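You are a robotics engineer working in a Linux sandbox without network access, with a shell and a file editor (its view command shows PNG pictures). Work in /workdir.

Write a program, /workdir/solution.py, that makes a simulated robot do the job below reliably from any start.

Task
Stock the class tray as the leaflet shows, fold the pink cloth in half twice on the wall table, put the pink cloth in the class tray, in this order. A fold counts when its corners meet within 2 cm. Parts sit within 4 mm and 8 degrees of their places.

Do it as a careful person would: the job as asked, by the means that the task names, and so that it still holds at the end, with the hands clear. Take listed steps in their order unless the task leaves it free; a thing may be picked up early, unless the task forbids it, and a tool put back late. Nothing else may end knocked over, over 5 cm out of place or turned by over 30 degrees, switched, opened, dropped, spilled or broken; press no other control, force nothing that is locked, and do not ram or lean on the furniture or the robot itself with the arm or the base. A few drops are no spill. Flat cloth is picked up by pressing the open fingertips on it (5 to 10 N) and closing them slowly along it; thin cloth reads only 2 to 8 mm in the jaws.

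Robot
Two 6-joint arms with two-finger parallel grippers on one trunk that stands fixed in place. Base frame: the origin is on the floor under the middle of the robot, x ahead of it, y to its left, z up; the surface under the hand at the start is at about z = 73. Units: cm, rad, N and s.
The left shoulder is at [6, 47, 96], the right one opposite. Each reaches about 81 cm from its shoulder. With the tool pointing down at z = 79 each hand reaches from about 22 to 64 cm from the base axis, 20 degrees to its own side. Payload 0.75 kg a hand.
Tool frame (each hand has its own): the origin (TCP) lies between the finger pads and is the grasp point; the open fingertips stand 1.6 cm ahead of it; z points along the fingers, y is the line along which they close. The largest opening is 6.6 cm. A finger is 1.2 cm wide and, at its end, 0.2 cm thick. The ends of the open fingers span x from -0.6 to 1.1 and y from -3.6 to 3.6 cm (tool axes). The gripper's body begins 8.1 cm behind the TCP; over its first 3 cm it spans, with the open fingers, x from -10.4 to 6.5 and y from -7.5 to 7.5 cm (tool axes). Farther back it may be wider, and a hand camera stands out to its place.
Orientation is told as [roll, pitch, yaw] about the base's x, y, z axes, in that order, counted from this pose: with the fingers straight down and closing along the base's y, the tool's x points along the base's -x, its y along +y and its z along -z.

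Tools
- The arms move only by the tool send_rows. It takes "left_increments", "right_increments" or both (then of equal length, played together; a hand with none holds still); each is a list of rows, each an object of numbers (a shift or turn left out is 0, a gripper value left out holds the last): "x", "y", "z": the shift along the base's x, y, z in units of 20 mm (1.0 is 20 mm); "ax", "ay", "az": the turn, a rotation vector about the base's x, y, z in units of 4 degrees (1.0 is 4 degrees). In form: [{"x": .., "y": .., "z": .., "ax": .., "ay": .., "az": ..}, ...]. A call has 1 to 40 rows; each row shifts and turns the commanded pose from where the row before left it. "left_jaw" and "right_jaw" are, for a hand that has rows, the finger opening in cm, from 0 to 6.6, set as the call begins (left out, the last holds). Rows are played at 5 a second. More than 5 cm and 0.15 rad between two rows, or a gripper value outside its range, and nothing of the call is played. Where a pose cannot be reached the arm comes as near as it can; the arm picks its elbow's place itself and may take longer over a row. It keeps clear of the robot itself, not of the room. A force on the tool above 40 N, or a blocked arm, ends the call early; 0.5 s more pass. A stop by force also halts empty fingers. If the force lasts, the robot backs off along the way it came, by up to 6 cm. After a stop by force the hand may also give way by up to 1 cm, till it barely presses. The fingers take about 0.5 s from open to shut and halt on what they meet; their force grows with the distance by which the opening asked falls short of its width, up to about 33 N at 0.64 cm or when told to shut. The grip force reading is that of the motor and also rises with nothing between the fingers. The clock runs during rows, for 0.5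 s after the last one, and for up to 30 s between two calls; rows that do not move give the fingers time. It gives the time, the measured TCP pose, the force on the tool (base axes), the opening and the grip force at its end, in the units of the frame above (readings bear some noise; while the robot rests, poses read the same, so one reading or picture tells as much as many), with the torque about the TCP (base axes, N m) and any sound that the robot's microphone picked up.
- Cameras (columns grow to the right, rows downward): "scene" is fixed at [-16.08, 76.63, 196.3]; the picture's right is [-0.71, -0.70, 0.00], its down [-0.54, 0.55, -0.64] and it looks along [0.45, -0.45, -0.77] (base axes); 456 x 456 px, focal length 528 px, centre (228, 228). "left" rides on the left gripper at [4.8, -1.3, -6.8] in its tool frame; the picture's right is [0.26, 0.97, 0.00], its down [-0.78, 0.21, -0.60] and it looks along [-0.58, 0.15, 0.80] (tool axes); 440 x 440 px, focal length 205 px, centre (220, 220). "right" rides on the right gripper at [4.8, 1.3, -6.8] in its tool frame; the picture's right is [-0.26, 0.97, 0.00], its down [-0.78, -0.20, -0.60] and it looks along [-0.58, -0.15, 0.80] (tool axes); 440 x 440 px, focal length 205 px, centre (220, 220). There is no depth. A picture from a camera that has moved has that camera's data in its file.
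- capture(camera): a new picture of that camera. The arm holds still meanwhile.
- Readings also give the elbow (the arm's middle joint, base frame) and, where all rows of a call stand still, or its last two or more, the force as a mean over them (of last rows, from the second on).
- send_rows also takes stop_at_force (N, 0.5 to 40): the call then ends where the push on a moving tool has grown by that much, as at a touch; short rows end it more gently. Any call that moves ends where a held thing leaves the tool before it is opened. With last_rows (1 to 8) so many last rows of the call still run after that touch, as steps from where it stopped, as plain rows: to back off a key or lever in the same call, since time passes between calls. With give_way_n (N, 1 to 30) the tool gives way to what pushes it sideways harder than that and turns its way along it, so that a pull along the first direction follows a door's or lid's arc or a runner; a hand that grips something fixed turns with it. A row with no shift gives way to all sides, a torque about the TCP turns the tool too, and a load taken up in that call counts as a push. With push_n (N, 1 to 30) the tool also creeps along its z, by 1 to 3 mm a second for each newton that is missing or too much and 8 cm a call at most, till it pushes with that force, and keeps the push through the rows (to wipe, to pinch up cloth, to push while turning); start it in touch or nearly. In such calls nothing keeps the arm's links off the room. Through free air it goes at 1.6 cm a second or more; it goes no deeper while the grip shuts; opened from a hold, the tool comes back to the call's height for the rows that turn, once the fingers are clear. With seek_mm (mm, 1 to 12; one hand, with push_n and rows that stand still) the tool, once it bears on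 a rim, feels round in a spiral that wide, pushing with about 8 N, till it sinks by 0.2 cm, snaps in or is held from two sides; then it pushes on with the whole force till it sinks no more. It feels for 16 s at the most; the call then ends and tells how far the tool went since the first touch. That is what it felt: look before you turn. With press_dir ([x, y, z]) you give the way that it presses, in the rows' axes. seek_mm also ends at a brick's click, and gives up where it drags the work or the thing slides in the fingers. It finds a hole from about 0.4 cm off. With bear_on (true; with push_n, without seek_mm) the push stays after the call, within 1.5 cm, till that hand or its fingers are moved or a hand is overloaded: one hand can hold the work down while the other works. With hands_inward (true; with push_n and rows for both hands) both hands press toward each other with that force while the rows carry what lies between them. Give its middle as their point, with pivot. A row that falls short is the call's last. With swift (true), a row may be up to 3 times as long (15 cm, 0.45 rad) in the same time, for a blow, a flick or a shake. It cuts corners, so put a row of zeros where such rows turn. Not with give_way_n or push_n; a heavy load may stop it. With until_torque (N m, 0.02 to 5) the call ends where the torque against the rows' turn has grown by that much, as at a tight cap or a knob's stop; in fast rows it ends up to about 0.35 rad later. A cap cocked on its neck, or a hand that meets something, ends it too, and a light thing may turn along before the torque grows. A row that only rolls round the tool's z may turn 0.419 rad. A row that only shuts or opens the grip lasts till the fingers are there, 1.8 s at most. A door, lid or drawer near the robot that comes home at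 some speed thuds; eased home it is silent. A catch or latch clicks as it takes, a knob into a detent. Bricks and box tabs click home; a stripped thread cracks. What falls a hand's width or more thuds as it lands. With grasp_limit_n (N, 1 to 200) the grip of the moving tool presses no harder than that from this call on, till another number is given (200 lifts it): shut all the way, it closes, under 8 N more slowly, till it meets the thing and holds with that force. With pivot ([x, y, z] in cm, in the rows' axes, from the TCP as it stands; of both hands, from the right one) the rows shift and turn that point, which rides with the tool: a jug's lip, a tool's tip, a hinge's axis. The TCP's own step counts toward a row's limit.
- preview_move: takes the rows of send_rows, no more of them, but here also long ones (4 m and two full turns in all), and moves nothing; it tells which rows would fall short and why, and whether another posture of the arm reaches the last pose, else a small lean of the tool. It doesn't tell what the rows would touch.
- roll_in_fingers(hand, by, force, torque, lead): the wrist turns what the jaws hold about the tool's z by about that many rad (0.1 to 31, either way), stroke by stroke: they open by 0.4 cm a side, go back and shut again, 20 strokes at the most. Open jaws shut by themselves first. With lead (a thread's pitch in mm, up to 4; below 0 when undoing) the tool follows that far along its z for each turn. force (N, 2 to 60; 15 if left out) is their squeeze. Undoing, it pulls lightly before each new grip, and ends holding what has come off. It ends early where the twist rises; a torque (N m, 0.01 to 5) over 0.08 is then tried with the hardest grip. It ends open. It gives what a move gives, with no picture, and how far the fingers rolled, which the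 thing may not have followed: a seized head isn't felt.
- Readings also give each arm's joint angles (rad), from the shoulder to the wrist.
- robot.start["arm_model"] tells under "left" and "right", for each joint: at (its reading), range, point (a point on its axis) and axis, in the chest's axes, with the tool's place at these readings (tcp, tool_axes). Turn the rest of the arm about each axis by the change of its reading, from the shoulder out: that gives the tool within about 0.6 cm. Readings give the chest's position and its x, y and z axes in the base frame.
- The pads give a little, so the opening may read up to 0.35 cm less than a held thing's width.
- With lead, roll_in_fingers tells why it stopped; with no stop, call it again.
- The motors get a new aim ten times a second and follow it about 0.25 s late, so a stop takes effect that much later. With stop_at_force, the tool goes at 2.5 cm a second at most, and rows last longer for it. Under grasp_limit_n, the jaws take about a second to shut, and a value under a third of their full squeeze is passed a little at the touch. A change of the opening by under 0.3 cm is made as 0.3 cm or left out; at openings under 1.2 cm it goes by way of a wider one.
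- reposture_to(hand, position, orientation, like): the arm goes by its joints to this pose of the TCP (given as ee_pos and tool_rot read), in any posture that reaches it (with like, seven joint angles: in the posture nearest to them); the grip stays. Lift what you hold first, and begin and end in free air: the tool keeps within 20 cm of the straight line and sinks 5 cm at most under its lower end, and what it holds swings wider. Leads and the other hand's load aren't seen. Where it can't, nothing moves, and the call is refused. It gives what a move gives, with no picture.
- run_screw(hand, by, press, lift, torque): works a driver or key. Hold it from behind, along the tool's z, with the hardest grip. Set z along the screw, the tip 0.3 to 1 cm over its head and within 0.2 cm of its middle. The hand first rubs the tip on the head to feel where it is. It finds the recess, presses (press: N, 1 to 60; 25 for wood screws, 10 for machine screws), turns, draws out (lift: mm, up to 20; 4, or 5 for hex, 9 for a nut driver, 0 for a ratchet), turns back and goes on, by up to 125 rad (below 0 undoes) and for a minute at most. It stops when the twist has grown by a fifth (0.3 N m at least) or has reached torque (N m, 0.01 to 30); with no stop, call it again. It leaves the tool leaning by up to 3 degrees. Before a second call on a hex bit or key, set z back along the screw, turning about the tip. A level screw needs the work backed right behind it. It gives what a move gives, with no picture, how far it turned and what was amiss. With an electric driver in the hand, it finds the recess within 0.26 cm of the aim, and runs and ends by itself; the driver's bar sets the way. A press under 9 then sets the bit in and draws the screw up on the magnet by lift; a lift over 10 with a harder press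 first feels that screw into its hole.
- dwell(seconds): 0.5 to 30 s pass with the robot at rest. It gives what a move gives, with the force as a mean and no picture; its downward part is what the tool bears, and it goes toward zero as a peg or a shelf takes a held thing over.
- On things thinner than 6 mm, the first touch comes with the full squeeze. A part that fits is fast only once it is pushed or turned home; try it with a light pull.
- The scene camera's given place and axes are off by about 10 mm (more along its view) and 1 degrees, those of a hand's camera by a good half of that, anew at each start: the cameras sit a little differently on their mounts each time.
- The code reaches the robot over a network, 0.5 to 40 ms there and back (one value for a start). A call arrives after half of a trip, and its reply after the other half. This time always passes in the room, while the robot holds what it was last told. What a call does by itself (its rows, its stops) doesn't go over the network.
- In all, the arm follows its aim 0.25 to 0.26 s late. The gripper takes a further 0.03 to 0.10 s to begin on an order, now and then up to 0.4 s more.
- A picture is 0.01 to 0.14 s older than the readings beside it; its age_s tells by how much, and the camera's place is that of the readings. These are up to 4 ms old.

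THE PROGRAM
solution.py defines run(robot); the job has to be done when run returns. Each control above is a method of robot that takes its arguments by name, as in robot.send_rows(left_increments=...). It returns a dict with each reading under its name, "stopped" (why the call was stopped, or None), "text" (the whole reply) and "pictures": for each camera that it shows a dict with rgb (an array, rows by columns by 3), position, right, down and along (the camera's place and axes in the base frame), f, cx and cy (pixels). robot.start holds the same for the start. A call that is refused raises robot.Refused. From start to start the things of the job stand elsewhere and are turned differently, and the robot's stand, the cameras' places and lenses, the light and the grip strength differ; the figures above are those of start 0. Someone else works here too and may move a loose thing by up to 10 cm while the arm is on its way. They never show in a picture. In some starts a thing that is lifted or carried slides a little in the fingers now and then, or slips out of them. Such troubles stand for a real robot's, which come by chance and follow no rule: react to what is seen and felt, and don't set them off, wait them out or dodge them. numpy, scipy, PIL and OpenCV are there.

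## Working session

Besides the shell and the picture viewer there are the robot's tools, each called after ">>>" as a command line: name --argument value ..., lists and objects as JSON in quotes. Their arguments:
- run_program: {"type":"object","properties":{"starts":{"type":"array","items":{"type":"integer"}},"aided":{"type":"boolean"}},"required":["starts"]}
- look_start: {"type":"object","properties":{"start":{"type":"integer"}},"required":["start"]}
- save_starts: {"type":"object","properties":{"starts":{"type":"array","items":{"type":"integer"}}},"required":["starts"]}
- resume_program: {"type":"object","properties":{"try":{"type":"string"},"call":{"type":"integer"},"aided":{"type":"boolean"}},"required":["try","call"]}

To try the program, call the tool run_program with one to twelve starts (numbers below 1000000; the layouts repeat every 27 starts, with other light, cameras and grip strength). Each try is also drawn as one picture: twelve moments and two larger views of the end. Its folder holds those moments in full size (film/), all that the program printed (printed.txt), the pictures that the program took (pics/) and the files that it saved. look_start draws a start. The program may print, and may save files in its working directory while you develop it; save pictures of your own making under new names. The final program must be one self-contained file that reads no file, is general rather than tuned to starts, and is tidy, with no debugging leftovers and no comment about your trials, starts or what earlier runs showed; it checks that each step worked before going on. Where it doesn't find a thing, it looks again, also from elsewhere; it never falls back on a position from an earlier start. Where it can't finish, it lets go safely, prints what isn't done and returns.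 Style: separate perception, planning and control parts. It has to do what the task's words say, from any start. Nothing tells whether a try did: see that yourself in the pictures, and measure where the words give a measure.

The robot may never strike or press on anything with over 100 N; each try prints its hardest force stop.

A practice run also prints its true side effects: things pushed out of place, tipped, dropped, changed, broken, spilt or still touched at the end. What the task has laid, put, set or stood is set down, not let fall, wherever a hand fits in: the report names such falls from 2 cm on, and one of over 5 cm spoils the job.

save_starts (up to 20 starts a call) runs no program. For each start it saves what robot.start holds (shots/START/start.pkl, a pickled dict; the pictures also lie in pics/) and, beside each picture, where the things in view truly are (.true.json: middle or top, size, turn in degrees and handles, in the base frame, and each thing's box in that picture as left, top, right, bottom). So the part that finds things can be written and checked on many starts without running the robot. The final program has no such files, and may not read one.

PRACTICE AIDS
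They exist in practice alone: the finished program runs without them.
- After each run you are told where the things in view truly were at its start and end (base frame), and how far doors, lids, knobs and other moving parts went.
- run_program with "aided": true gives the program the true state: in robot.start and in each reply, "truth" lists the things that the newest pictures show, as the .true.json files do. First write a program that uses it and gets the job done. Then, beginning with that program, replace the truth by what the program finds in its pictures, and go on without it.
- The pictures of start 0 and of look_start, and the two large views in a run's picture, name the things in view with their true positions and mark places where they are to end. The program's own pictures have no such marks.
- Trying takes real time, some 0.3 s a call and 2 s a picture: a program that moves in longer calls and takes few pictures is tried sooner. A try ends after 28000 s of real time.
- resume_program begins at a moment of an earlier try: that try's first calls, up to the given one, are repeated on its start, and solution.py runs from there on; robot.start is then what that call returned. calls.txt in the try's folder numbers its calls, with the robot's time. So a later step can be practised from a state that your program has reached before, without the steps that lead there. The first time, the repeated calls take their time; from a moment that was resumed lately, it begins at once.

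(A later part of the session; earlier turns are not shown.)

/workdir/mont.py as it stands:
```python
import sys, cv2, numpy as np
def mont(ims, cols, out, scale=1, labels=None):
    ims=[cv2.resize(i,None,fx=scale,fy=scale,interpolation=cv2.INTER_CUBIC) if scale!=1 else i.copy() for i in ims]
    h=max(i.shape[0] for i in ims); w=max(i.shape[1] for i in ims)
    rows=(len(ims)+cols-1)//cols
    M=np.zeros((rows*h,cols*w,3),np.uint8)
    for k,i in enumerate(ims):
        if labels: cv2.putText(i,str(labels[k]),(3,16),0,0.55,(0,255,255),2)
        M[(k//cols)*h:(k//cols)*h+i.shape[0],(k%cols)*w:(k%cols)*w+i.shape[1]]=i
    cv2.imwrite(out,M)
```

```bash
cd /workdir && cat src/q_stock.py src/h_plan.py
```

```text
# ======================================================================================
# The job: stocking the tray
# ======================================================================================

class Stocker:
    """Brings the parts to the tray; the left hand passes them to the right one by way of the cloth."""

    def __init__(self, station):
        self.station, self.room = station, station.room
        self.left, self.right = station.arms

    def stock(self, part):
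        for _ in range(8):
            try:
                if self.advance(part):
                    return
            except Trouble as trouble:
                say('TROUBLE', part, trouble)  #D
                raise  #D

    def advance(self, part):
        """Take the part one step nearer to its place; true once it sits there."""
        room, found = self.room, self.room.parts[part.colour]
        if found.upright:
            grasp = plan_carry(self.right.kinematics, room, found, [(0, room.seated(part))], release_heights(part))
            if grasp.pose:
                self.insert(self.pick(self.right, found, grasp))
                return True
        goals = relay_goals(found, relay_spot(room, [arm.kinematics.shoulder for arm in self.station.arms], found))
        arm, grasp = min(((arm, plan_carry(arm.kinematics, room, found, goals)) for arm in self.station.arms),
                         key=lambda choice: choice[1].cost)
        if grasp.pose is None:
            raise Trouble(f"no hand can get at the {part}")
        self.put_down(arm, self.pick(arm, found, grasp), goals)
        return False

    def sight(self, arm, part, radius):
        seen = refit_part(part, arm.look(), radius)
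        dbg(arm, 'sight', seen or part)  #D
        if seen is None:
            raise Trouble(f"the {part} is not where it was")
        return seen

    def pick(self, arm, part, grasp):
        """Take a part and lift it a little; gives the part in the tool's frame."""
        say('pick', arm.side, part, part.centre, desc(grasp))  #D
        self.station.travel(arm, grasp.pose, jaw=6.6)
        seen = self.sight(arm, part, 3.0)
        arm.move(grasp.pose.shifted(seen.centre - part.centre + 3.0 * UP), step=2.0)
        seen = self.sight(arm, seen, 1.5)
        pose = grasp.pose.shifted(seen.centre - part.centre)
        if grasp.opening < 6.5:
            arm.jaws(grasp.opening, 1)
        arm.move(pose, step=1.2)
        arm.settle(pose, 0.15, 2)
        say('  at', arm.pose.p - pose.p)  #D
        arm.jaws(0.0, 4)
        say('  width', arm.width, arm.reply[arm.side + '_gripper_force'])  #D
        if abs(arm.width - 2 * part.kind.radius + 0.2) > 0.45:
            raise Trouble(f"the fingers missed the {part}")
        held = seen.moved(arm.pose.inverse())
        held = replace(held, centre=held.centre * [1, 0, 1], axis=unit(held.axis * [1, 0, 1]))
        del self.room.parts[part.colour]
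        arm.move(arm.pose.shifted(3 * UP), step=1.2)
        return held

    def feel(self, arm, held, view):
        found = refit_held(held, view)
        dbg(arm, 'held', found.moved(view.tool), found.centre - held.centre, degrees(angle_between(found.axis, held.axis)), found.centre)  #D
        return found if found.fit > 0.3 else held

    def put_down(self, arm, held, goals):
        release = plan_release(arm.kinematics, self.room, held, goals)
        goal = held.moved(release.pose)
        self.station.travel(arm, release.pose, held)
        arm.move(release.pose.shifted(2.5 * UP), step=2.0)
        held = self.feel(arm, held, arm.look())
        pose = min(holding_poses(held, goal), key=lambda p: p.gap(release.pose)[1])
        arm.move(pose.shifted(0.8 * UP), step=1.0)
        arm.move(pose.shifted(-0.15 * UP), step=0.4)
        say('  down', arm.pose.p - pose.p, arm.force)  #D
        arm.jaws(release.opening, 3)
        self.room.parts[held.colour] = held.moved(arm.pose)
        arm.move(raised(arm.pose), step=2.0)

    def insert(self, held):
        arm, room = self.right, self.room
        release = plan_release(arm.kinematics, room, held, [(0, room.seated(held))], release_heights(held))
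        say('insert', held, desc(release))  #D
        self.station.travel(arm, release.pose, held)
        mouth = {SPOOL: Tray.PEG_TOP, TUBE: 2.89, POT: 1.8}[held.kind]
        last = (release.pose(held.foot) - room.tray.pose.p)[2]
        hover = 1.5
        for k in range(6):
            view = arm.look()
            held = self.feel(arm, held, view)
            tray = fit_tray(room.tray, view.without([*room.things(), held.moved(view.tool)]),
                            (20, 14, 10, 8, 6, 4, 3, 2, 2) if k == 0 else (6, 4, 3, 2, 2))
            if tray.fit > 0.4:
                room.tray = tray
            tray = room.tray.pose
            now = held.moved(arm.pose)
            miss = tray.local(now.foot) - [*held.place[:2], mouth]
            say('  miss', miss, 'tilt', np.degrees(now.axis @ tray.R[:, :2]), 'tray', room.tray.fit)  #D
            dbgtray(arm, room.tray)  #D
            if k >= 2 and norm(miss[:2]) < 0.05:
                break
            upright = arm.pose.turned(np.cross(now.axis, tray.R[:, 2]), now.foot)
            pose = upright.shifted(tray([*held.place[:2], mouth + hover]) - now.foot)
            if k < 2:
                arm.move(pose, step=1.5)
            arm.settle(pose, 0.03 if k else 0.1, 3, held.foot)
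            hover = 0.5
        start = arm.pose.shifted(-tray.R @ miss)
        pose = start.shifted(-0.6 * tray.R[:, 2])
        arm.move(pose, step=0.3)
        lag = tray.local(arm.pose(held.foot)) - tray.local(pose(held.foot))
        say('  entered', lag, arm.force)  #D
        if lag[2] > 0.25:
            arm.send([{}] * 3, push_n=5, seek_mm=4, press_dir=[0, 0, -1])
            arm.guess_aim(0)
            say('  seek', tray.local(arm.pose(held.foot)) - [*held.place[:2], mouth], arm.reply['text'][:300].replace('\n', ' '))  #D
            start = start.shifted((arm.pose.p - start.p) * [1, 1, 0])
        pose = start.shifted((last + 0.1 - mouth) * tray.R[:, 2])
        arm.move(pose, step=0.6)
        say('  home', arm.pose.p - pose.p, arm.force)  #D
        arm.jaws(release.opening, 3)
        room.stocked.append(held)
        arm.move(raised(arm.pose), step=1.5)
        arm.look(); dbg(arm, 'seated', room.seated(held))  #D


# ======================================================================================
# Planning: grasps, places and routes
# ======================================================================================

PAD = np.array([0.29, 0.0, 0.9])
TRAVEL_Z = TABLE_Z + 8.7
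GRIP_HEIGHT = {SPOOL: -0.1, TUBE: 2.2, POT: 0.8}
BEST_PITCH = {SPOOL: radians(20), TUBE: radians(35), POT: radians(30)}


def grid(xs, ys, zs):
    return np.stack(np.meshgrid(xs, ys, zs), -1).reshape(-1, 3)


@lru_cache
def hand_points(opening):
    """Points on the gripper, in its frame."""
    fingers = [grid(np.linspace(-0.5 - 0.3 * back, 1.05 + 0.17 * back, 4),
                    np.outer([-1, 1], opening / 2 + np.array([0, 0.3 + 0.41 * back])).ravel(), [1.6 - back])
               for back in (0, 0.5, 1, 1.5, 2, 2.6, 3.3, 4, 5, 6, 7, 8.3)]
    return np.vstack([*fingers,
                      grid([-2.6, 0, 2.6], np.linspace(-7.5, 7.5, 11), [-8.1, -11.1]),
                      grid([-10.4, -8, -5.5], [-2.5, 0, 2.5], [-8.1, -10.5, -13]),
                      grid([3.5, 5, 6.5], [-3, -1, 1, 3], [-6.5, -8.1, -10.5]),
                      grid([-4, 4], [-4, 0, 4], [-14, -17, -20, -23])])


class Room:
    """All that is known of the table and of what stands on it."""

    def __init__(self, low, high, board, leaflet):
        self.low, self.high, self.board, self.leaflet = low, high, board, leaflet
        self.tray = self.cloth = self.spots = None
        self.parts, self.stocked = {}, []

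    def seated(self, part):
        return replace(part, centre=self.tray.pose(part.place + part.kind.half * UP), axis=self.tray.pose.R[:, 2])

    def things(self, skip=None):
        loose = [part for part in self.parts.values() if skip is None or part.colour != skip.colour]
        return loose + [self.seated(part) for part in self.stocked]

    def floors(self):
        table = Box(Pose([0, 0, 0]), self.low - 5 * UP, self.high)
        return [table] + [thing.solids()[0] for thing in (self.board, self.tray) if thing]

    def obstacles(self, skip=None):
        origin = Pose([0, 0, 0])
        solids = [Box(origin, (self.high[0] - 0.3, -99, 0), (120, 99, 200)), Box(origin, (-30, -40, 0), (17, 40, 83))]
        solids += [self.leaflet] if self.leaflet else []
        solids += [solid for thing in (self.board, self.tray) if thing for solid in thing.solids()[1:]]
        return solids + [solid for part in self.things(skip) for solid in part.solids()]


def distances(solids, points):
    low, high = points.min(0), points.max(0)
    near = [s for s in solids if norm(s.centre - np.clip(s.centre, low, high)) < s.size + 3]
    return np.min([s.distance(points) for s in near] + [np.full(len(points), 9.0)], 0)


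def clearance(pose, opening, obstacles, floors=()):
    """The room round the hand, less an allowance that grows with the distance from the fingertips."""
    local = hand_points(opening)
    points, allowance = pose(local), 0.06 * (1.6 - local[:, 2])
    room = (distances(obstacles, points) - allowance).min()
    return -1.0 if floors and (distances(floors, points) - allowance).min() < 0 else room


def posture_cost(kinematics, pose):
    """How awkward a pose and the lift from it are for the arm; infinite if out of reach."""
    if pose.R[2, 2] > -0.55 or abs(pose.R[2, 1]) > 0.36:
        return np.inf
    span = max(kinematics.wrist_range(pose), kinematics.wrist_range(pose.shifted(9 * UP)))
    if span > 59.7:
        return np.inf
    q = kinematics.inverse(pose)
    spare = np.minimum(q - kinematics.LOW, kinematics.HIGH - q)
    if spare.min() < 0.04 or q[4] < 0.1:
        return np.inf
    return (0.15 * max(span - 57, 0) ** 2 + 8 * np.maximum(0.3 - spare, 0).max() + 4 * max(0.4 - q[4], 0)
            + 0.5 * q[3] ** 2 + 0.1 * q[5] ** 2 + 8 * pose.R[2, 1] ** 2)


def crowding_cost(room):
    return np.inf if room < 0.05 else 6 * max(1.2 - room, 0) ** 3


def axis_frame(axis):
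    first, second = across(axis)
    return np.c_[first, second, axis]


def spins(part):
    """Frames with z along the part's axis; for a lying part, only those whose x is about vertical."""
    if part.upright:
        return [axis_frame(part.axis) @ rot_z(a) for a in np.radians(np.arange(0, 360, 10))]
    side = unit(np.cross(UP, part.axis))
    level = np.c_[np.cross(side, part.axis), side, part.axis]
    return [level @ rot_z(a) for a in np.radians([-20, -10, 0, 10, 20, 160, 170, 180, 190, 200])]


Move = namedtuple("Move", "cost pose opening", defaults=(np.inf, None, 0.0))


def best_move(moves):
    return min(moves, key=lambda move: move.cost, default=Move())


def plan_grasp(kinematics, room, part, pitch):
    """The best way to take a part with the fingers at this angle to its axis."""
    obstacles, floors, kind, moves = room.obstacles(part), room.floors(), part.kind, []
    height = GRIP_HEIGHT[kind] if abs(pitch) < 1.0 else 0.0
    for frame in spins(part):
        axes = frame @ tool_axes(0, pitch)
        pose = Pose(part.centre + height * part.axis - axes @ PAD, axes)
        cost = posture_cost(kinematics, pose)
        if cost == np.inf:
            continue
        for spare in (2.1, 1.2):
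            opening = 2 * kind.radius + spare
            tips = np.vstack([pose(hand_points(width)[:16]) for width in (opening, 2 * kind.radius)])
            rise = max((0.3 if part.upright else 0.12) - distances(floors, tips).min(), 0)
            lifted = pose.shifted(rise * unit(UP - axes[2, 1] * axes[:, 1]))
            bite = (lifted(hand_points(0)[:16]) - part.centre)[:, 2].min() - (0.4 if part.upright else -0.2) * min(kind.half, 1)
            if bite < 0 or (part.upright and kind is not SPOOL):
                gap = clearance(lifted, opening, obstacles, floors)
                moves.append(Move(cost + crowding_cost(gap) + 0.8 * (2.1 - spare) + rise, lifted, opening))
    return best_move(moves)


def holding_poses(held, goal):
    """Tool poses that bring a held part (given in the tool's frame) to the goal."""
    frame = axis_frame(held.axis)
    if not goal.upright:
        side = unit(np.cross(held.axis, np.cross([0, 1, 0], held.axis)))
        frame = np.c_[np.cross(side, held.axis), side, held.axis]
    return [Pose(goal.centre - spin @ frame.T @ held.centre, spin @ frame.T) for spin in spins(goal)]


def plan_release(kinematics, room, held, goals, heights=(0.0,)):
    """The best pose for letting go at one of the goals (cost, part); the part may be let go a little high."""
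    obstacles, moves = room.obstacles(held), []
    floors = [Box(floor.pose.shifted(-0.25 * UP), -floor.half, floor.half) for floor in room.floors()]
    for goal_cost, goal in goals:
        for pose in holding_poses(held, goal):
            cost = goal_cost + posture_cost(kinematics, pose)
            for height, spare in product(heights, (2.1, 0.8)) if cost < np.inf else ():
                opening, raised = 2 * held.kind.radius + spare, pose.shifted(height * UP)
                gap = clearance(raised, opening, obstacles, floors)
                moves.append(Move(cost + crowding_cost(gap) + 2 * height + 0.3 * (2.1 - spare), raised, opening))
    return best_move(moves)


def release_heights(part):
    return (0.0, 0.6, 1.2, 1.7, 2.4) if part.kind is SPOOL else (0.0,)


def plan_carry(kinematics, room, part, goals, heights=(0.0,)):
    """The grasp that suits both where the part is and where it is to go."""
    moves = []
    for pitch in np.radians(np.arange(-20, 51, 5) if part.upright else np.arange(40, 141, 10)):
        grasp = plan_grasp(kinematics, room, part, pitch)
        cost = grasp.cost + 3 * (pitch - BEST_PITCH[part.kind]) ** 2 * part.upright
        if cost < best_move(moves).cost:
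            release = plan_release(kinematics, room, part.moved(grasp.pose.inverse()), goals, heights)
            moves.append(grasp._replace(cost=cost + release.cost))
    return best_move(moves)


def relay_spot(room, shoulders, part):
    """A smooth, free spot on the cloth that both hands reach."""
    points, creases = room.spots
    span = np.max([norm((points - shoulder)[:, :2], axis=1) for shoulder in shoulders], 0)
    room_round = distances(room.obstacles(part), points + UP)
    return points[np.argmin(span + 500 * creases + 3 * np.maximum(7 - room_round, 0))]


def relay_goals(part, spot):
    """Standing on the spot, or else lying there, best with the cap toward the robot."""
    goals = [(0.0, replace(part, centre=spot + part.kind.half * UP, axis=UP))]
    if not part.upright:
        goals += [(10 + 2 * turn ** 2, replace(part, centre=spot + part.kind.radius * UP, axis=heading(pi + turn)))
                  for turn in np.radians(np.arange(-180, 180, 20))]
    return goals


def raised(pose, load=None):
    """The pose, lifted until the hand and its load are above all that stands on the table."""
    points = hand_points(6.6) if load is None else np.vstack([hand_points(6.6), load.hull()])
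    return pose.shifted(max(TRAVEL_Z - pose(points)[:, 2].min(), 0) * UP)


def plan_route(kinematics, room, start, goal, load=None):
    """Poses from above the start to above the goal, swung by the joints and drawn in where needed."""
    ends = [raised(start, load), raised(goal, load)]
    first, last = (kinematics.inverse(pose) for pose in ends)
    count = max(2, ceil(abs(last - first).max() / 0.15))
    obstacles, routes = room.obstacles(load), []
    for inward in (0, 5, 10, 16):
        route = []
        for share in np.arange(1, count) / count:
            pose = kinematics.forward(first + share * (last - first))
            pull = inward * min(1, 3 * share, 3 - 3 * share) * unit((kinematics.shoulder - pose.p) * [1, 1, 0])
            route.append(raised(pose.shifted(pull), load))
        routes.append((min(min(clearance(pose, 6.6, obstacles) for pose in route), 1.0) - 0.01 * inward, route))
    return [ends[0], *max(routes, key=lambda route: route[0])[1], ends[1]]
```

```bash
cd /workdir && cat src/d_parts.py src/e_room.py
```

```text
# ======================================================================================
# Perception: spools, tubes and pots
# ======================================================================================

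@dataclass(frozen=True)
class Kind:
    """A round thing: sections (radius, from, to) along its axis, and circles drawn on its faces."""
    name: str
    sections: tuple
    circles: tuple = ()

    @property
    def radius(self):
        return self.sections[-1][0]

    @property
    def half(self):
        return self.sections[-1][2]


SPOOL = Kind("spool", ((2.25, -0.9, 0.9),), (1.15, 0.5))
TUBE = Kind("tube", ((0.78, -3.4, 2.0), (0.9, 2.0, 3.4)))
POT = Kind("pot", ((1.28, -2.1, 1.4), (1.35, 1.4, 2.1)))


@dataclass(eq=False)
class Part:
    """`tone` is brightness against the table, redness and blueness; `place` is the foot's in the tray."""
    colour: str
    kind: Kind
    tone: tuple
    place: tuple
    centre: np.ndarray = None
    axis: np.ndarray = None
    fit: float = 0.0

    def __str__(self):
        return f"{self.colour} {self.kind.name}"

    @property
    def foot(self):
        return self.centre - self.kind.half * self.axis

    @property
    def upright(self):
        return self.axis[2] > 0.8

    def solids(self):
        return [Cylinder(self.centre, self.axis, *section) for section in self.kind.sections]

    def hull(self, margin=0.0):
        rim = (self.kind.radius + margin) * circle(12)[:, :2] @ across(self.axis)
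        return np.vstack([self.centre + rim + end * (self.kind.half + margin) * self.axis for end in (-1, 0, 1)])

    def moved(self, pose):
        return replace(self, centre=pose(self.centre), axis=pose.R @ self.axis)


def leaflet_parts():
    """The parts in the leaflet's order; places are (toward the rack, left, up) from the tray's middle."""
    return [Part("purple", POT, (-0.15, 0.44, 0.73), (14.05, 2.2, 0.5)),
            Part("brown", POT, (-0.5, 0.35, -0.26), (14.05, -2.2, 0.5)),
            Part("green", SPOOL, (-0.45, -0.64, -0.46), (13.56, 7.84, 0.5)),
            Part("white", SPOOL, (0.45, 0.02, 0.02), (13.56, -7.84, 0.5)),
            Part("red", SPOOL, (-0.45, 1.09, 0.13), (13.56, 7.84, 2.3)),
            Part("yellow", SPOOL, (0.0, 0.17, -1.18), (13.56, -7.84, 2.3)),
            Part("grey", SPOOL, (0.05, 0.0, 0.07), (13.56, 7.84, 4.1)),
            Part("black", TUBE, (-1.0, 0.0, 0.07), (8.21, 6.9, 0.5)),
            Part("orange", TUBE, (-0.1, 0.53, -0.75), (8.21, 2.3, 0.5)),
            Part("cream", TUBE, (0.4, 0.05, -0.13), (8.21, -2.3, 0.5)),
            Part("pink", TUBE, (0.3, 0.46, 0.26), (8.21, -6.9, 0.5))]


def tones(rgb):
    logs = np.log(rgb + np.float32(6))
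    return np.stack([logs.mean(-1), *chroma(rgb)], -1)


class TopView:
    """Views merged on one level as if seen from above; only what lies on that level comes out sharp."""

    CELL = 0.2

    def __init__(self, views, low, high, z):
        xs, ys = (np.arange(a, b, self.CELL) for a, b in zip(low[:2], high[:2]))
        self.points = np.stack([*np.meshgrid(xs, ys, indexing="ij"), np.full((len(xs), len(ys)), z)], -1)
        layers = []
        for view in views:
            pixels, distance = view.project(self.points), norm(self.points - view.camera.p, axis=2)
            seen = view.sees(pixels) & (distance < 55) & (view.camera.p[2] - z > 0.35 * distance)
            layers.append(np.where(seen[..., None], tones(view.sample(pixels)), np.float32(np.inf)))
        layers = np.array(layers)
        self.count = np.isfinite(layers[..., 0]).sum(0)
        rough = self.median(layers)
        for layer in layers:
            seen = np.isfinite(layer[..., 0])
            if seen.sum() > 100:
                layer[..., 0] -= np.median(layer[seen, 0] - rough[seen, 0])
        self.tones = self.median(layers)
        self.tones[..., 0] -= np.median(self.tones[self.count > 0, 0]) if self.count.any() else 0

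    def median(self, layers):
        ordered, count = np.sort(layers, 0), np.maximum(self.count, 1)[None, ..., None]
        both = np.take_along_axis(ordered, (count - 1) // 2, 0) + np.take_along_axis(ordered, count // 2, 0)
        return np.where(self.count[..., None] > 0, both[0] / 2, np.float32(0))

    def around(self, offsets):
        """The tones at these offsets from every cell."""
        rows, columns = self.count.shape
        padded = np.pad(self.tones, ((25, 25), (25, 25), (0, 0)), "edge")
        return np.array([padded[i:i + rows, j:j + columns] for i, j in np.round(offsets[:, :2] / self.CELL).astype(int) + 25])

    def patches(self, inner, outer):
        """How much each cell looks like the middle of an even patch that stands out, and the patch's tone."""
        inside, weights = self.around(inner), np.float32([1, 1.5, 1.5])
        tone = inside.mean(0)
        uneven = (abs(inside - tone) @ weights).mean(0)
        contrast = np.sqrt(np.minimum(abs(self.around(outer) - tone) @ weights, 0.8)).mean(0)
        return np.where(self.count > 0, contrast - 0.8 * np.sqrt(uneven), -9), tone


def part_outline(part, eye):
    """Edge points that can be seen from the eye, with tangents and directions out of the part."""
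    axis, sides = part.axis, across(part.axis)
    height = (eye - part.centre) @ axis
    away = eye - part.centre - height * axis
    spokes = circle(24)[:, :2] @ sides
    edges = []
    for radius, low, high in part.kind.sections:
        for level, facing in ((low, -1), (high, 1)):
            if abs(level) == part.kind.half:
                open_face = (height - level) * facing > 0
                rim = spokes if open_face else spokes[spokes @ away > 1.2 * radius]
                outward = rim if open_face else np.tile(facing * axis, (len(rim), 1))
                edges += [(part.centre + level * axis + r * rim, np.cross(axis, rim), outward)
                          for r in (radius, *part.kind.circles[:2 * int(open_face)])]
        if norm(away) > 1.5 * radius:
            levels = np.arange(low + 0.25, high - 0.1, 0.35)[:, None] * axis
            turn = acos(radius / norm(away))
            for spoke in (rot(axis * turn) @ unit(away), rot(-axis * turn) @ unit(away)):
                edges.append((part.centre + levels + radius * spoke, np.tile(axis, (len(levels), 1)),
                              np.tile(spoke, (len(levels), 1))))
    return [np.vstack(column) for column in zip(*edges)]


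def part_edges(part, view, reach):
    """How far each edge point is from the nearest edge in the picture, and how it moves with the part."""
    points, tangents, outward = part_outline(part, view.camera.p)
    pixels, normals = view.normals(points, tangents, outward)
    seen = view.sees(pixels)
    points, pixels, normals = points[seen], pixels[seen], normals[seen]
    if len(points) < 8:
        return np.zeros((0, 6)), np.zeros(0), np.zeros(0)
    profiles = view.profiles(pixels, normals, reach)
    steepness = norm(rises(profiles), axis=2) / (profiles.mean((1, 2))[:, None] + 30)
    misses, strength = peaks(steepness, reach)
    slopes = view.slopes(points, normals)
    return np.c_[slopes, np.cross(points - part.centre, slopes)], misses, np.clip((strength - 0.03) / 0.08, 0, 1)


def fit_part(part, views, stiffness, reaches=(4, 3, 2, 2)):
    """The part moved onto its edges; `stiffness` holds it back in x, y, z and in turning about them."""
    start, total = part, np.zeros(6)
    for reach in reaches:
        slopes, misses, weights = (np.concatenate(c) for c in zip(*[part_edges(part, v, reach) for v in views]))
        if len(misses) < 12:
            return replace(start, fit=0.0)
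        step = robust_step(slopes, misses, weights / len(views), reach / 4, stiffness, -total)
        total += step
        part = replace(start, centre=start.centre + total[:3], axis=rot(total[3:]) @ start.axis)
    return replace(part, fit=np.mean(weights * np.exp(-0.5 * ((misses - slopes @ step) / 0.8) ** 2)))


def freedom(part):
    """How stiffly a resting part is held to its guess while it is fitted."""
    if not part.upright:
        return [0.5, 0.5, 2, 20, 20, 1]
    return [0.5, 0.5, 2] + [10 if part.kind is SPOOL else 60] * 3


def likeness(tone, part, shade=0.0, spread=0.25):
    """How like the part's a tone is, from 0 to 1; strong colours may come out paler or deeper."""
    hue = np.array(part.tone[1:])
    miss = tone[..., 1:] - hue
    along = miss @ unit(hue)
    squares = (np.maximum((miss ** 2).sum(-1) - along ** 2, 0) / (0.05 + 0.05 * norm(hue)) ** 2
               + (along / (0.05 + 0.2 * norm(hue))) ** 2 + ((tone[..., 0] - part.tone[0] + shade) / spread) ** 2)
    return np.exp(-squares / 8)


def surface_likeness(part, views):
    """How well the surfaces that face the cameras have the part's colour."""
    kind, values = part.kind, []
    for view in views:
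        toward = unit(view.camera.p - part.centre)
        facing = toward @ part.axis
        face = part.centre + np.sign(facing) * kind.half * part.axis
        spokes = circle(8)[:, :2] @ across(part.axis)
        side = (part.centre + 0.9 * kind.radius * unit(toward - facing * part.axis)
                + np.linspace(-0.8, 0.8, 8)[:, None] * kind.half * part.axis)
        level, spread = tones(np.median(view.rgb[::8, ::8][view.free[::8, ::8] > 0], 0))[0], 0.45
        if kind is SPOOL and abs(facing) > 0.4:
            level, spread = np.median(tones(view.sample(view.project(face + 0.85 * spokes)))[:, 0]) - 0.45, 0.12
        for points, shade, shown in ((face + (1.7 if kind is SPOOL else 0.45 * kind.radius) * spokes, 0, abs(facing) > 0.4),
                                     (side, 0.3, abs(facing) < (0.4 if kind is SPOOL else 0.8))):
            pixels = view.project(points)
            if shown:
                values += list(likeness(tones(view.sample(pixels)) - [level, 0, 0], part, shade, spread)[view.sees(pixels)])
    return np.mean(values) if values else 0.0


def likely_places(views, kind, low, high, floors, lying=True):
    """Maps of how well a part of this kind fits, standing and lying: (top view, axis, scores, tones)."""
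    radius, maps = kind.radius, []
    for floor in floors:
        top = TopView(views, low, high, floor + 2 * kind.half)
        if kind is SPOOL:
            scores, tone = top.patches(1.7 * circle(12), (radius + 0.5) * circle(16))
            label = top.around(0.85 * circle(8))[..., 0]
            scores += np.clip(label.mean(0) - 2 * label.std(0) - top.tones[..., 0], -0.2, 0.3)
            tone[..., 0] -= label.mean(0) - 0.45
        else:
            scores, tone = top.patches(np.vstack([(radius - 0.4) * circle(8), np.zeros(3)]), (radius + 0.4) * circle(12))
        maps.append((top.points - kind.half * UP, UP, scores, tone))
    if lying and kind is not SPOOL:
        top = TopView(views, low, high, np.mean(floors) + radius)
        spine = np.linspace(-1, 1, 5) * (kind.half - 0.6)
        inner = np.array([(s, t * (radius - 0.5), 0) for s in spine for t in (-1, 1)])
        outer = np.array([(s, t * (radius + 0.6), 0) for s in spine[::2] for t in (-1, 1)]
                         + [(s * (kind.half + 0.8), t * 0.4, 0) for s in (-1, 1) for t in (-1, 1)])
        for angle in np.arange(12) * pi / 12:
            maps.append((top.points, heading(angle), *top.patches(inner @ rot_z(angle).T, outer @ rot_z(angle).T)))
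    return maps


def guesses(part, maps, count=2):
    """The most likely standing and the most likely lying poses of a part."""
    found = {True: [], False: []}
    for points, axis, scores, tone in maps:
        lying = axis[2] < 0.5
        scores = scores * likeness(tone, part, 0.2 * lying, 0.15 if part.kind is SPOOL else 0.3)
        cells = np.argwhere((scores == cv2.dilate(scores, np.ones((9, 9)))) & (scores > 0.05))
        found[lying] += [replace(part, centre=points[i, j], axis=axis, fit=scores[i, j]) for i, j in cells]
    chosen = []
    for group in found.values():
        kept = []
        for guess in sorted(group, key=lambda g: -g.fit):
            if len(kept) < count and all(norm(guess.centre - other.centre) > 1.5 for other in kept):
                kept.append(guess)
        chosen += kept
    return chosen


def nearest_views(views, point, count=6):
    seeing = [view for view in views if view.sees(view.project(point + circle(4))).sum() > 2]
    return sorted(seeing, key=lambda view: norm(view.camera.p - point))[:count]


def part_quality(part, views):
    return part.fit * surface_likeness(part, views)


def find_part(part, maps, views):
    """The pose of a part that the views bear out best, or None."""
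    best, best_score = None, 0.35
    for guess in guesses(part, maps):
        near = nearest_views(views, guess.centre)
        if near:
            reach = max(4, round(0.4 * near[0].f / norm(near[0].camera.p - guess.centre)))
            found = fit_part(guess, near, freedom(guess), (reach, 4, 3, 2, 2))
            score = 0.5 * guess.fit + part_quality(found, near)
            if score > best_score:
                best, best_score = found, score
    return best if best is None or best.upright else with_cap_found(best, nearest_views(views, best.centre, 3))


def refit_part(part, view, radius):
    """A part that should lie within the radius of where it is thought to be, fitted anew in one view."""
    floor = part.centre[2] - (part.kind.half if part.upright else part.kind.radius)
    maps = [m for m in likely_places([view], part.kind, part.centre - radius, part.centre + radius, [floor], not part.upright)
            if m[1] @ part.axis > 0.95 or m[1] @ part.axis < -0.95]
    starts = [part] + [replace(part, centre=guess.centre) for guess in guesses(part, maps)]
    scale = view.f / norm(view.camera.p - part.centre)
    reaches = [max(2, round(reach * scale)) for reach in (0.5, 0.35, 0.25, 0.15, 0, 0)]
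    best = max((fit_part(start, [view], freedom(part), reaches) for start in starts), key=lambda p: part_quality(p, [view]))
    return best if part_quality(best, [view]) > 0.2 else None


def refit_held(held, view, reaches=(8, 6, 4, 3, 2, 2)):
    """A part between the fingers, fitted anew; both are in the tool's frame."""
    inner = copy(view)
    inner.camera = view.tool.inverse() @ view.camera
    return fit_part(held, [inner], [1.5, 3, 1.5, 40, 10, 40], reaches)


def with_cap_found(part, views):
    """A lying part, turned end for end if its wider end is then better matched."""
    ends = [fit_part(replace(part, axis=way * part.axis), views, freedom(part), (3, 2, 2)) for way in (1, -1)]
    return max(ends, key=lambda end: end.fit)


# ======================================================================================
# Perception: table, board, leaflet and tray
# ======================================================================================

TABLE_DEPTH, TABLE_WIDTH = 47.5, 100.0
BOARD_TOP, LEAFLET_WIDTH = 0.6, 42.0


def find_table(views):
    """The near right and far left corners of the table top, from its front, back and left edges."""
    top = TopView(views, (18, 8), (90, 76), TABLE_Z)
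    steps = [abs(np.gradient(top.tones, axis=axis)).sum(2) * (cv2.erode(top.count.astype(np.uint8), None) > 0)
             for axis in (0, 1)]
    depth = round(TABLE_DEPTH / top.CELL)
    lines = np.sqrt(np.percentile(steps[0][:, :170], 35, axis=1))
    front = np.argmax(lines[:-depth] + lines[depth:])
    left = 130 + np.argmax(np.percentile(steps[1][front:front + depth, 130:], 15, axis=0))
    corner = top.points[front, left]
    return corner - [0, TABLE_WIDTH, 0], corner + [TABLE_DEPTH, 0, 0]


def find_rectangle(top, mask, size, yaws):
    """The pose of a rectangle that covers most of the mask, and the share of it that does."""
    best = (0.0, None)
    half = int(hypot(*size) / 2 / top.CELL) + 1
    cells = np.stack(np.meshgrid(*[np.arange(-half, half + 1) * top.CELL] * 2, indexing="ij"), -1)
    for yaw in yaws:
        kernel = (abs(cells @ rot_z(yaw)[:2, :2]) < np.array(size) / 2).all(2).astype(np.float32)
        cover = cv2.filter2D(mask.astype(np.float32), -1, kernel / kernel.sum(), borderType=cv2.BORDER_CONSTANT)
        if cover.max() > best[0]:
            middle = top.points[cover > cover.max() - 0.002].mean(0)
            best = (cover.max(), Pose([middle[0], middle[1], TABLE_Z], rot_z(yaw)))
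    return best[::-1]


class Board:
    """The wooden board with four rings at one end."""

    SIZE = (31.0, 19.0)
    RINGS = np.array([(11.6, v, 0.0) for v in (-6.9, -2.3, 2.3, 6.9)])

    def __init__(self, pose):
        self.pose = pose

    def solids(self):
        length, width = np.array(self.SIZE) / 2
        return ([Box(self.pose, (-length, -width, -2), (length, width, BOARD_TOP))]
                + [Cylinder(ring, UP, 1.6, 0, 2.2) for ring in self.pose(self.RINGS)])


def find_board(views, low, high):
    top = TopView(views, low + [0, TABLE_WIDTH / 2, 0], high, TABLE_Z + BOARD_TOP)
    wood = (top.tones[..., 1] > 0.1) & (top.tones[..., 1] < 0.5) & (top.tones[..., 2] < -0.2)
    pose, cover = find_rectangle(top, wood, Board.SIZE, np.radians(np.arange(-20, 21, 1.5)))
    if cover < 0.5:
        return None
    ends = [pose, pose.turned(pi * UP)]
    holes = [np.concatenate([view.sample(view.project(end(Board.RINGS + 2.0 * UP))).mean(1) for view in views]) for end in ends]
    return Board(ends[np.argmin(np.median(holes, 1))])


def find_leaflet(views, low, high):
    """A box round the leaning leaflet, from the line where its warm white sheet meets the table."""
    top = TopView(views, (high[0] - 22, low[1]), high, TABLE_Z)
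    bright, red, blue = np.moveaxis(top.tones, -1, 0)
    paper = np.where((abs(red - 0.05) < 0.1) & (abs(blue) < 0.1) & (top.count > 0), bright + 3 * red, -9)
    foot = np.clip((np.roll(paper, -3, 0) - bright - 3 * np.clip(red, 0, 0.02)) / 0.2, 0, 1)
    foot[-20:] = 0
    pose, cover = find_rectangle(top, foot, (0.5, LEAFLET_WIDTH), np.radians(np.arange(-10, 10.1, 0.5)))
    if cover < 0.3:
        return None
    half = LEAFLET_WIDTH / 2 + 1.0
    return Box(Pose(pose.p, pose.R @ rot_y(radians(15))), (-0.4, -half, 0), (12, half, 32))


class Tray:
    """The class tray; its axes are: toward the rack, left, up."""

    LENGTH, WIDTH, FLOOR, RIM = 17.5, 11.5, 0.5, 2.14
    DIVIDER = (5.46, 6.03, 2.22)
    PEGS, PEG_RADIUS, PEG_TOP = np.array([(13.56, 7.84, 0.0), (13.56, -7.84, 0.0)]), 0.41, 6.6
    CUPS = ([(np.array([14.05, v, 0]), 1.37, 1.70, 1.8) for v in (2.2, -2.2)]
            + [(np.array([8.21, v, 0]), 0.82, 1.22, 2.89) for v in (6.9, 2.3, -2.3, -6.9)])
    BRIGHT, BLUE, WOOD = range(3)

    def __init__(self, pose, fit=0.0):
        self.pose, self.fit = pose, fit

    def solids(self):
        u, v, pose = self.LENGTH, self.WIDTH, self.pose
        return ([Box(pose, (-u, -v, -2), (u, v, self.FLOOR)),
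                 Box(pose, (self.DIVIDER[0], -v, 0), (self.DIVIDER[1], v, self.DIVIDER[2]))]
                + [Box(pose, (-u, side - 0.25, 0), (u, side + 0.25, self.RIM)) for side in (0.25 - v, v - 0.25)]
                + [Box(pose, (end - 0.25, -v, 0), (end + 0.25, v, self.RIM)) for end in (0.25 - u, u - 0.25)]
                + [Cylinder(pose(peg), pose.R[:, 2], self.PEG_RADIUS, 0, self.PEG_TOP) for peg in self.PEGS]
                + [Cylinder(pose(cup), pose.R[:, 2], outer, 0, top, inner) for cup, inner, outer, top in self.CUPS])

    def edges(self, eye):
        """Visible edge points in the tray's frame: tangents, and which measure rises toward which side."""
        edges = []

        def add(points, tangents, toward, facing, measure):
            shown = (unit(eye - points) * facing).sum(1) > 0.1
            edges.append([np.broadcast_to(c, points.shape)[shown] for c in (points, tangents, toward)]
                         + [np.full(shown.sum(), measure)])

        def wall(normal, distance, half, top, outer):
            along = np.cross(UP, normal)
            line = distance * normal + np.arange(0.5 - half, half, 1.0)[:, None] * along
            add(line + top * UP, along, -normal, normal, self.BRIGHT)
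            if outer:
                add(line + top * UP, along, -normal, -normal, self.BLUE)
                add(line, along, UP, normal, self.BLUE)
            else:
                add(line + self.FLOOR * UP, along, normal, normal, self.BRIGHT)

        for normal, distance, half in zip(circle(4), (self.LENGTH, self.WIDTH) * 2, (self.WIDTH, self.LENGTH) * 2):
            wall(normal, distance, half, self.RIM, True)
            wall(-normal, 0.5 - distance, half - 0.5, self.RIM, False)
        wall(heading(pi), -self.DIVIDER[0], self.WIDTH - 0.5, self.DIVIDER[2], False)
        wall(heading(0), self.DIVIDER[1], self.WIDTH - 0.5, self.DIVIDER[2], False)
        spokes = circle(24)
        for cup, inner, outer, top in self.CUPS:
            for radius, facing in ((outer, spokes), (inner, -spokes)):
                add(cup + radius * spokes + top * UP, np.cross(UP, spokes), -facing, facing, self.BRIGHT)
                if top < 2:
                    add(cup + radius * spokes + self.FLOOR * UP, np.cross(UP, spokes), facing, facing, self.BRIGHT)
        for peg in self.PEGS:
            toward = unit((eye - peg) * [1, 1, 0])
            for side in (np.cross(UP, toward), np.cross(toward, UP)):
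                add(peg + self.PEG_RADIUS * side + np.linspace(1, 6.2, 12)[:, None] * UP, UP, -side, toward, self.WOOD)
        points, tangents, toward, measures = (np.concatenate(column) for column in zip(*edges))
        sight = points[:, None] + unit(eye - points)[:, None] * (0.25 * 1.12 ** np.arange(36))[:, None]
        clear = np.min([solid.distance(sight) for solid in Tray(Pose([0, 0, 0])).solids()], (0, 2)) > -0.02
        return points[clear], tangents[clear], toward[clear], measures[clear]


def fit_tray(tray, view, reaches=(8, 6, 4, 3, 2, 2)):
    """The tray moved onto its edges in one view; it may tilt, which takes up the camera's own error."""
    bright = view.rgb.mean(2)
    level = cv2.GaussianBlur(bright, (0, 0), 3)
    blue = (view.rgb[..., 2] - view.rgb[..., 0]) / (level + 20)
    image = np.dstack([bright / (level + 10), blue, -blue])
    pose, total = tray.pose, np.zeros(6)
    for k, reach in enumerate(reaches):
        if k % 3 == 0:
            local, tangents, toward, measures = tray.edges(pose.local(view.camera.p))
        points = pose(local)
        pixels, normals = view.normals(points, tangents @ pose.R.T, toward @ pose.R.T)
        seen = view.sees(pixels) & (view.camera.local(points)[:, 2] > 2)
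        if seen.sum() < 60:
            return Tray(tray.pose)
        points, pixels, normals, measure = points[seen], pixels[seen], normals[seen], measures[seen]
        profiles = view.profiles(pixels, normals, reach, image)[np.arange(len(measure)), :, measure]
        misses, strength = peaks(rises(profiles), reach)
        weights = np.clip((strength - 0.02) / 0.08, 0, 1) * np.where((reach > 7) & (measure == Tray.BRIGHT), 0.1, 1)
        slopes = view.slopes(points, normals)
        slopes = np.c_[slopes, np.cross(points - tray.pose.p, slopes)]
        step = robust_step(slopes, misses, weights, max(0.4, reach / 4), [0.3, 0.3, 3, 60, 60, 5], -total)
        total += step
        pose = Pose(tray.pose.p + total[:3], rot(total[3:]) @ tray.pose.R)
    return Tray(pose, np.mean((abs(misses - slopes @ step) < 0.7) & (weights > 0.3)))


def find_tray(views, low, high):
    top = TopView(views, low, high - [0, 30, 0], TABLE_Z + 1.3)
    blue = (top.tones[..., 1] < -0.3) & (top.tones[..., 2] > 0.05)
    pose, cover = find_rectangle(top, blue, (2 * Tray.LENGTH, 2 * Tray.WIDTH), np.radians(np.arange(-90, 90, 3)))
    if cover < 0.5:
        return None
    view = max(views, key=lambda v: v.sees(v.project(pose(14 * circle(24)))).sum())
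    tray = max((fit_tray(Tray(end), view, (14, 10, 8, 6, 4, 3, 2, 2)) for end in (pose, pose.turned(pi * UP))),
               key=lambda t: t.fit)
    return tray if tray.fit > 0.3 else None


def flat_spots(views, corners):
    """Points well inside the open cloth, each with a measure of how creased the cloth is round it."""
    top = TopView(views, corners.min(0), corners.max(0), CLOTH_Z)
    bright = top.tones[..., 0]
    creases = abs(cv2.GaussianBlur(bright, (0, 0), 2) - cv2.GaussianBlur(bright, (0, 0), 8))
    creases = cv2.blur(creases, (25, 25))[::5, ::5].ravel()
    points = top.points[::5, ::5].reshape(-1, 3)
    inside = inset(points, corners) > 3.5
    return points[inside], creases[inside]
```

```bash
cd /workdir && cat exp/dbg.py exp/s1.py md.py; cat src/c_cloth.py; ls runs | tail -12; ls runs/047_start0 | head -30
```

```text
import pickle,os,time
np.set_printoptions(precision=2,suppress=True,linewidth=170)
OUT=open('out.txt','w');G={}
def say(*a): print(*[f'{x:.2f}' if isinstance(x,float) else x for x in a],file=OUT,flush=True)
class Rec:
    def __init__(s,robot): s.r=robot; s.start=robot.start; s.Refused=robot.Refused; s.truth=robot.start.get('truth'); s.n=0; G['r']=s; s.t=0
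    def __getattr__(s,name):
        def call(**k):
            r=getattr(s.r,name)(**k); s.n+=1
            if name=='capture': s.truth=r.get('truth')
            else:
                s.t=r.get('t',s.t)
                if r.get('stopped'): say('STOP',s.n,r['stopped'][:200])
            return r
        return call
_look=Arm.look
def look(s):
    G['v']=v=_look(s);G['im']=None;return v
Arm.look=look
def canvas():
    if G.get('im') is None: G['im']=cv2.resize(np.clip(G['v'].rgb,0,255).astype(np.uint8)[...,::-1],None,fx=2,fy=2,interpolation=cv2.INTER_CUBIC)
    return G['im']
def dots(pts,col):
    v=G['v'];u=v.project(pts);im=canvas()
    for p in u[v.sees(u)]: cv2.circle(im,tuple(np.round((p*2+.5)*4).astype(int).tolist()),5,col,-1,cv2.LINE_AA,2)
    cv2.imwrite(f"d{G['r'].n:04d}.jpg",im[::-1,::-1],[cv2.IMWRITE_JPEG_QUALITY,92])
def dbg(arm,tag,part,*more):
    v=G['v'];dots(part_outline(part,v.camera.p)[0],(0,255,0))
    T=[t for t in G['r'].truth or [] if part.kind.name in t['name']]
    t=min(T,key=lambda t:norm(t['centre']-part.centre),default=None)
    say(' ',G['r'].n,tag,part.centre,f'fit {part.fit:.2f}',*more,*(('true-est',t['centre']-part.centre,t['tilt']) if t else ()))
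    pickle.dump(dict(rgb=v.rgb.astype(np.float16),cam=(v.camera.p,v.camera.R),tool=(v.tool.p,v.tool.R),free=v.free,f=v.f,part=(part.colour,part.centre,part.axis),tag=tag),open(f"v{G['r'].n:04d}.pkl",'wb'))
def dbgtray(arm,tray): dots(tray.pose(tray.edges(tray.pose.local(G['v'].camera.p))[0]),(0,0,255))
def desc(m):
    if m.pose is None: return 'NONE'
    z=m.pose.R[:,2];return f"cost {m.cost:.1f} lean {degrees(acos(-z[2])):.0f} az {degrees(bearing(z)):.0f} open {m.opening:.1f}"
def run(robot):
    robot=Rec(robot);t0=time.time()
    try: go(robot)
    except Exception:
        import traceback;say(traceback.format_exc()[-700:])
    say('end',robot.n,robot.t,time.time()-t0,time.process_time())
def go(robot):
    st=Station(robot);st.get_to_know_room();r=st.room
    say('room',robot.n,r.low,r.tray and r.tray.fit,len(r.parts),np.degrees(st.left.offsets),np.degrees(st.right.offsets))
    S=Stocker(st);P=leaflet_parts()
    for i in (0,2,7,10): S.stock(P[i])
import sys,glob,cv2,numpy as np
from mont import mont
# md.py run cols size n1 n2 ...  (crop: c0 c1 c2 c3 through env)
import os
run,cols,size=sys.argv[1],int(sys.argv[2]),int(sys.argv[3]);ims=[];L=[]
crop=list(map(int,os.environ.get('CROP','0 880 0 880').split()))
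for n in sys.argv[4:]:
    r=run
    if ':' in n: r,n=n.split(':')
    im=cv2.imread(f'runs/{r}/d{int(n):04d}.jpg')[crop[0]:crop[1],crop[2]:crop[3]];ims.append(cv2.resize(im,None,fx=size/im.shape[1],fy=size/im.shape[1],interpolation=cv2.INTER_AREA));L.append(n)
mont(ims,cols,'v/m.png',1,L)
# ======================================================================================
# Perception: the cloth, and the arms' joint offsets from its edges
# ======================================================================================

CLOTH_Z = TABLE_Z + 0.12


def cloth_mask(view, least=1500):
    red, blue = chroma(view.rgb)
    pink = (red > 0.28) & (red < 1.15) & (blue > 0.02) & (blue < red * 0.85) & (view.rgb[..., 0] > 55)
    mask = cv2.morphologyEx(pink.astype(np.uint8), cv2.MORPH_OPEN, np.ones((3, 3)))
    _, labels, stats, _ = cv2.connectedComponentsWithStats(mask)
    return (mask & (stats[:, cv2.CC_STAT_AREA] >= least)[labels]).astype(np.uint8)


def cloth_outline(view):
    """Pixels on the cloth's outline, with the outward normals."""
    pixels, normals = [np.zeros((0, 2))], [np.zeros((0, 2))]
    for contour in cv2.findContours(cloth_mask(view), cv2.RETR_EXTERNAL, cv2.CHAIN_APPROX_NONE)[0]:
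        line = contour[:, 0].astype(float)
        along = unit(np.roll(line, -5, 0) - np.roll(line, 5, 0))
        pixels.append(line[::4])
        normals.append((along[:, ::-1] * [-1, 1])[::4])
    pixels, normals = np.vstack(pixels), np.vstack(normals)
    seen = view.sees(pixels) & view.sees(pixels + 4 * normals)
    pixels, normals = pixels[seen], normals[seen]
    if not len(pixels):
        return pixels, normals
    profiles = view.profiles(pixels, normals, 3)
    offsets, strength = peaks(rises(profiles[..., 1] - profiles[..., 0]))
    clean = (strength > 5) & (profiles[:, -1].mean(1) > 0.4 * profiles[:, 0].mean(1))
    return (pixels + normals * offsets[:, None])[clean], normals[clean]


def table_gains(views):
    """Colour gains that make the table top round the cloth neutral."""
    colours = []
    for view in views:
        pixels, normals = cloth_outline(view)
        colours.append(view.sample(pixels + 5 * normals))
    colours = np.vstack(colours)
    return 1 / np.median(colours / colours.mean(1, keepdims=True), 0)


def find_offsets(camera, views):
    """The joint offsets that make the open cloth's four edges agree in all views, and its corners."""
    outlines = [cloth_outline(view) for view in views]
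    points = [view.on_level(pixels, CLOTH_Z) for view, (pixels, _) in zip(views, outlines)]
    tangents = [unit(view.on_level(pixels + normals[:, ::-1] * [-1, 1], CLOTH_Z) - p)
                for view, (pixels, normals), p in zip(views, outlines, points)]
    facing = np.concatenate([np.arctan2(t[:, 0], -t[:, 1]) for t in tangents])
    if len(facing) < 200:
        raise Trouble("the cloth is not in sight")
    yaw = np.angle(np.exp(4j * facing).sum()) / 4
    sides = np.round((facing - yaw) / (pi / 2)).astype(int) % 4
    usable = np.cos(4 * (facing - yaw)) > 0.3
    if min(np.bincount(sides[usable], minlength=4)) < 10:
        raise Trouble("an edge of the cloth is not in sight")
    points = np.vstack(points)
    middle = np.median(points, 0)
    ranges = np.concatenate([norm(v.on_level(o[0], CLOTH_Z) - v.camera.p, axis=1) for v, o in zip(views, outlines)])
    angles = yaw + np.arange(4) * pi / 2
    spans = [np.median((points[usable & (sides == k)] - middle) @ heading(angles[k])) for k in range(4)]

    def misses(x):
        for view in views:
            camera.place(view, x[:6])
        flat = np.vstack([view.on_level(pixels, CLOTH_Z) for view, (pixels, _) in zip(views, outlines)]) - middle
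        across = flat[:, 0] * np.cos(x[6:10])[sides] + flat[:, 1] * np.sin(x[6:10])[sides] - x[10:][sides]
        return (across * views[0].f / ranges)[usable]

    x = np.r_[np.zeros(6), angles, spans]
    stiffness = np.r_[200, 60, 60, 60, 60, 20, np.full(4, 1.0), np.full(4, 0.01)]
    start = x.copy()
    for scale in (12, 6, 3, 1.5, 0.8, 0.8):
        now = misses(x)
        slopes = np.stack([(misses(x + 1e-4 * e) - now) / 1e-4 for e in np.eye(14)], 1)
        x += robust_step(slopes, -now, np.ones(len(now)), scale, stiffness, start - x)
    spread = np.median(abs(misses(x)))
    lines = np.c_[np.cos(x[6:10]), np.sin(x[6:10])]
    corners = [np.r_[np.linalg.solve(lines[[k - 1, k]], x[10:][[k - 1, k]]), 0] + middle for k in range(4)]
    return x[:6], np.array(corners), spread


def waist_offsets(shoulders, corners):
    """The turn of each arm about its waist that makes both see the cloth in the same place."""
    swing = [np.cross(UP, c - shoulder)[:, :2].ravel() for shoulder, c in zip(shoulders, corners)]
    apart = (corners[1] - corners[0])[:, :2].ravel()
    return np.linalg.lstsq(np.c_[swing[0], -swing[1]], apart, rcond=None)[0]


def edge_points(views):
    """Points on the cloth's outline on the table, with their outward directions."""
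    points, facing = [], []
    for view in views:
        pixels, normals = cloth_outline(view)
        flat = view.on_level(pixels, CLOTH_Z)
        along = unit(view.on_level(pixels + normals[:, ::-1] * [-1, 1], CLOTH_Z) - flat)
        points.append(flat)
        facing.append(np.cross(UP, along))
    return np.vstack(points), np.vstack(facing)


def find_cloth(views, yaw):
    """The corners of the cloth as it lies, anticlockwise from the near right one of a cloth turned by `yaw`."""
    points, facing = edge_points(views)
    if len(points) < 30:
        return None
    angles = np.arctan2(facing[:, 1], facing[:, 0])
    yaw += np.angle(np.exp(4j * (angles - yaw)).sum()) / 4
    middle = np.median(points, 0)
    lines = []
    for k in (2, 3, 0, 1):
        normal = heading(yaw + k * pi / 2)
        along = np.cross(UP, normal)
        side = points[facing @ normal > 0.87] - middle
        if len(side) < 6:
            return None
        level = np.median(side @ normal)
        shift, slope = robust_step(np.c_[np.ones(len(side)), side @ along], side @ normal - level,
                                   np.ones(len(side)), 0.15, [0.01, 3.0], np.zeros(2))
        lines.append(np.r_[(normal - slope * along)[:2], level + shift])
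    lines = np.array(lines)
    return np.array([middle + np.r_[np.linalg.solve(lines[[k, (k + 1) % 4], :2], lines[[k, (k + 1) % 4], 2]), 0]
                     for k in range(4)])


046_start16
046_start17
046_start18
046_start19
046_start20
046_start21
046_start22
046_start23
047_start0
047_start12
047_start3
047_start4
calls.txt
d0065.jpg
d0067.jpg
d0075.jpg
d0082.jpg
d0084.jpg
d0091.jpg
d0096.jpg
d0101.jpg
d0105.jpg
d0109.jpg
d0113.jpg
d0121.jpg
d0123.jpg
d0125.jpg
d0131.jpg
d0138.jpg
d0140.jpg
d0146.jpg
d0151.jpg
d0156.jpg
d0160.jpg
d0164.jpg
d0168.jpg
d0177.jpg
d0179.jpg
d0181.jpg
d0191.jpg
d0198.jpg
d0200.jpg
```

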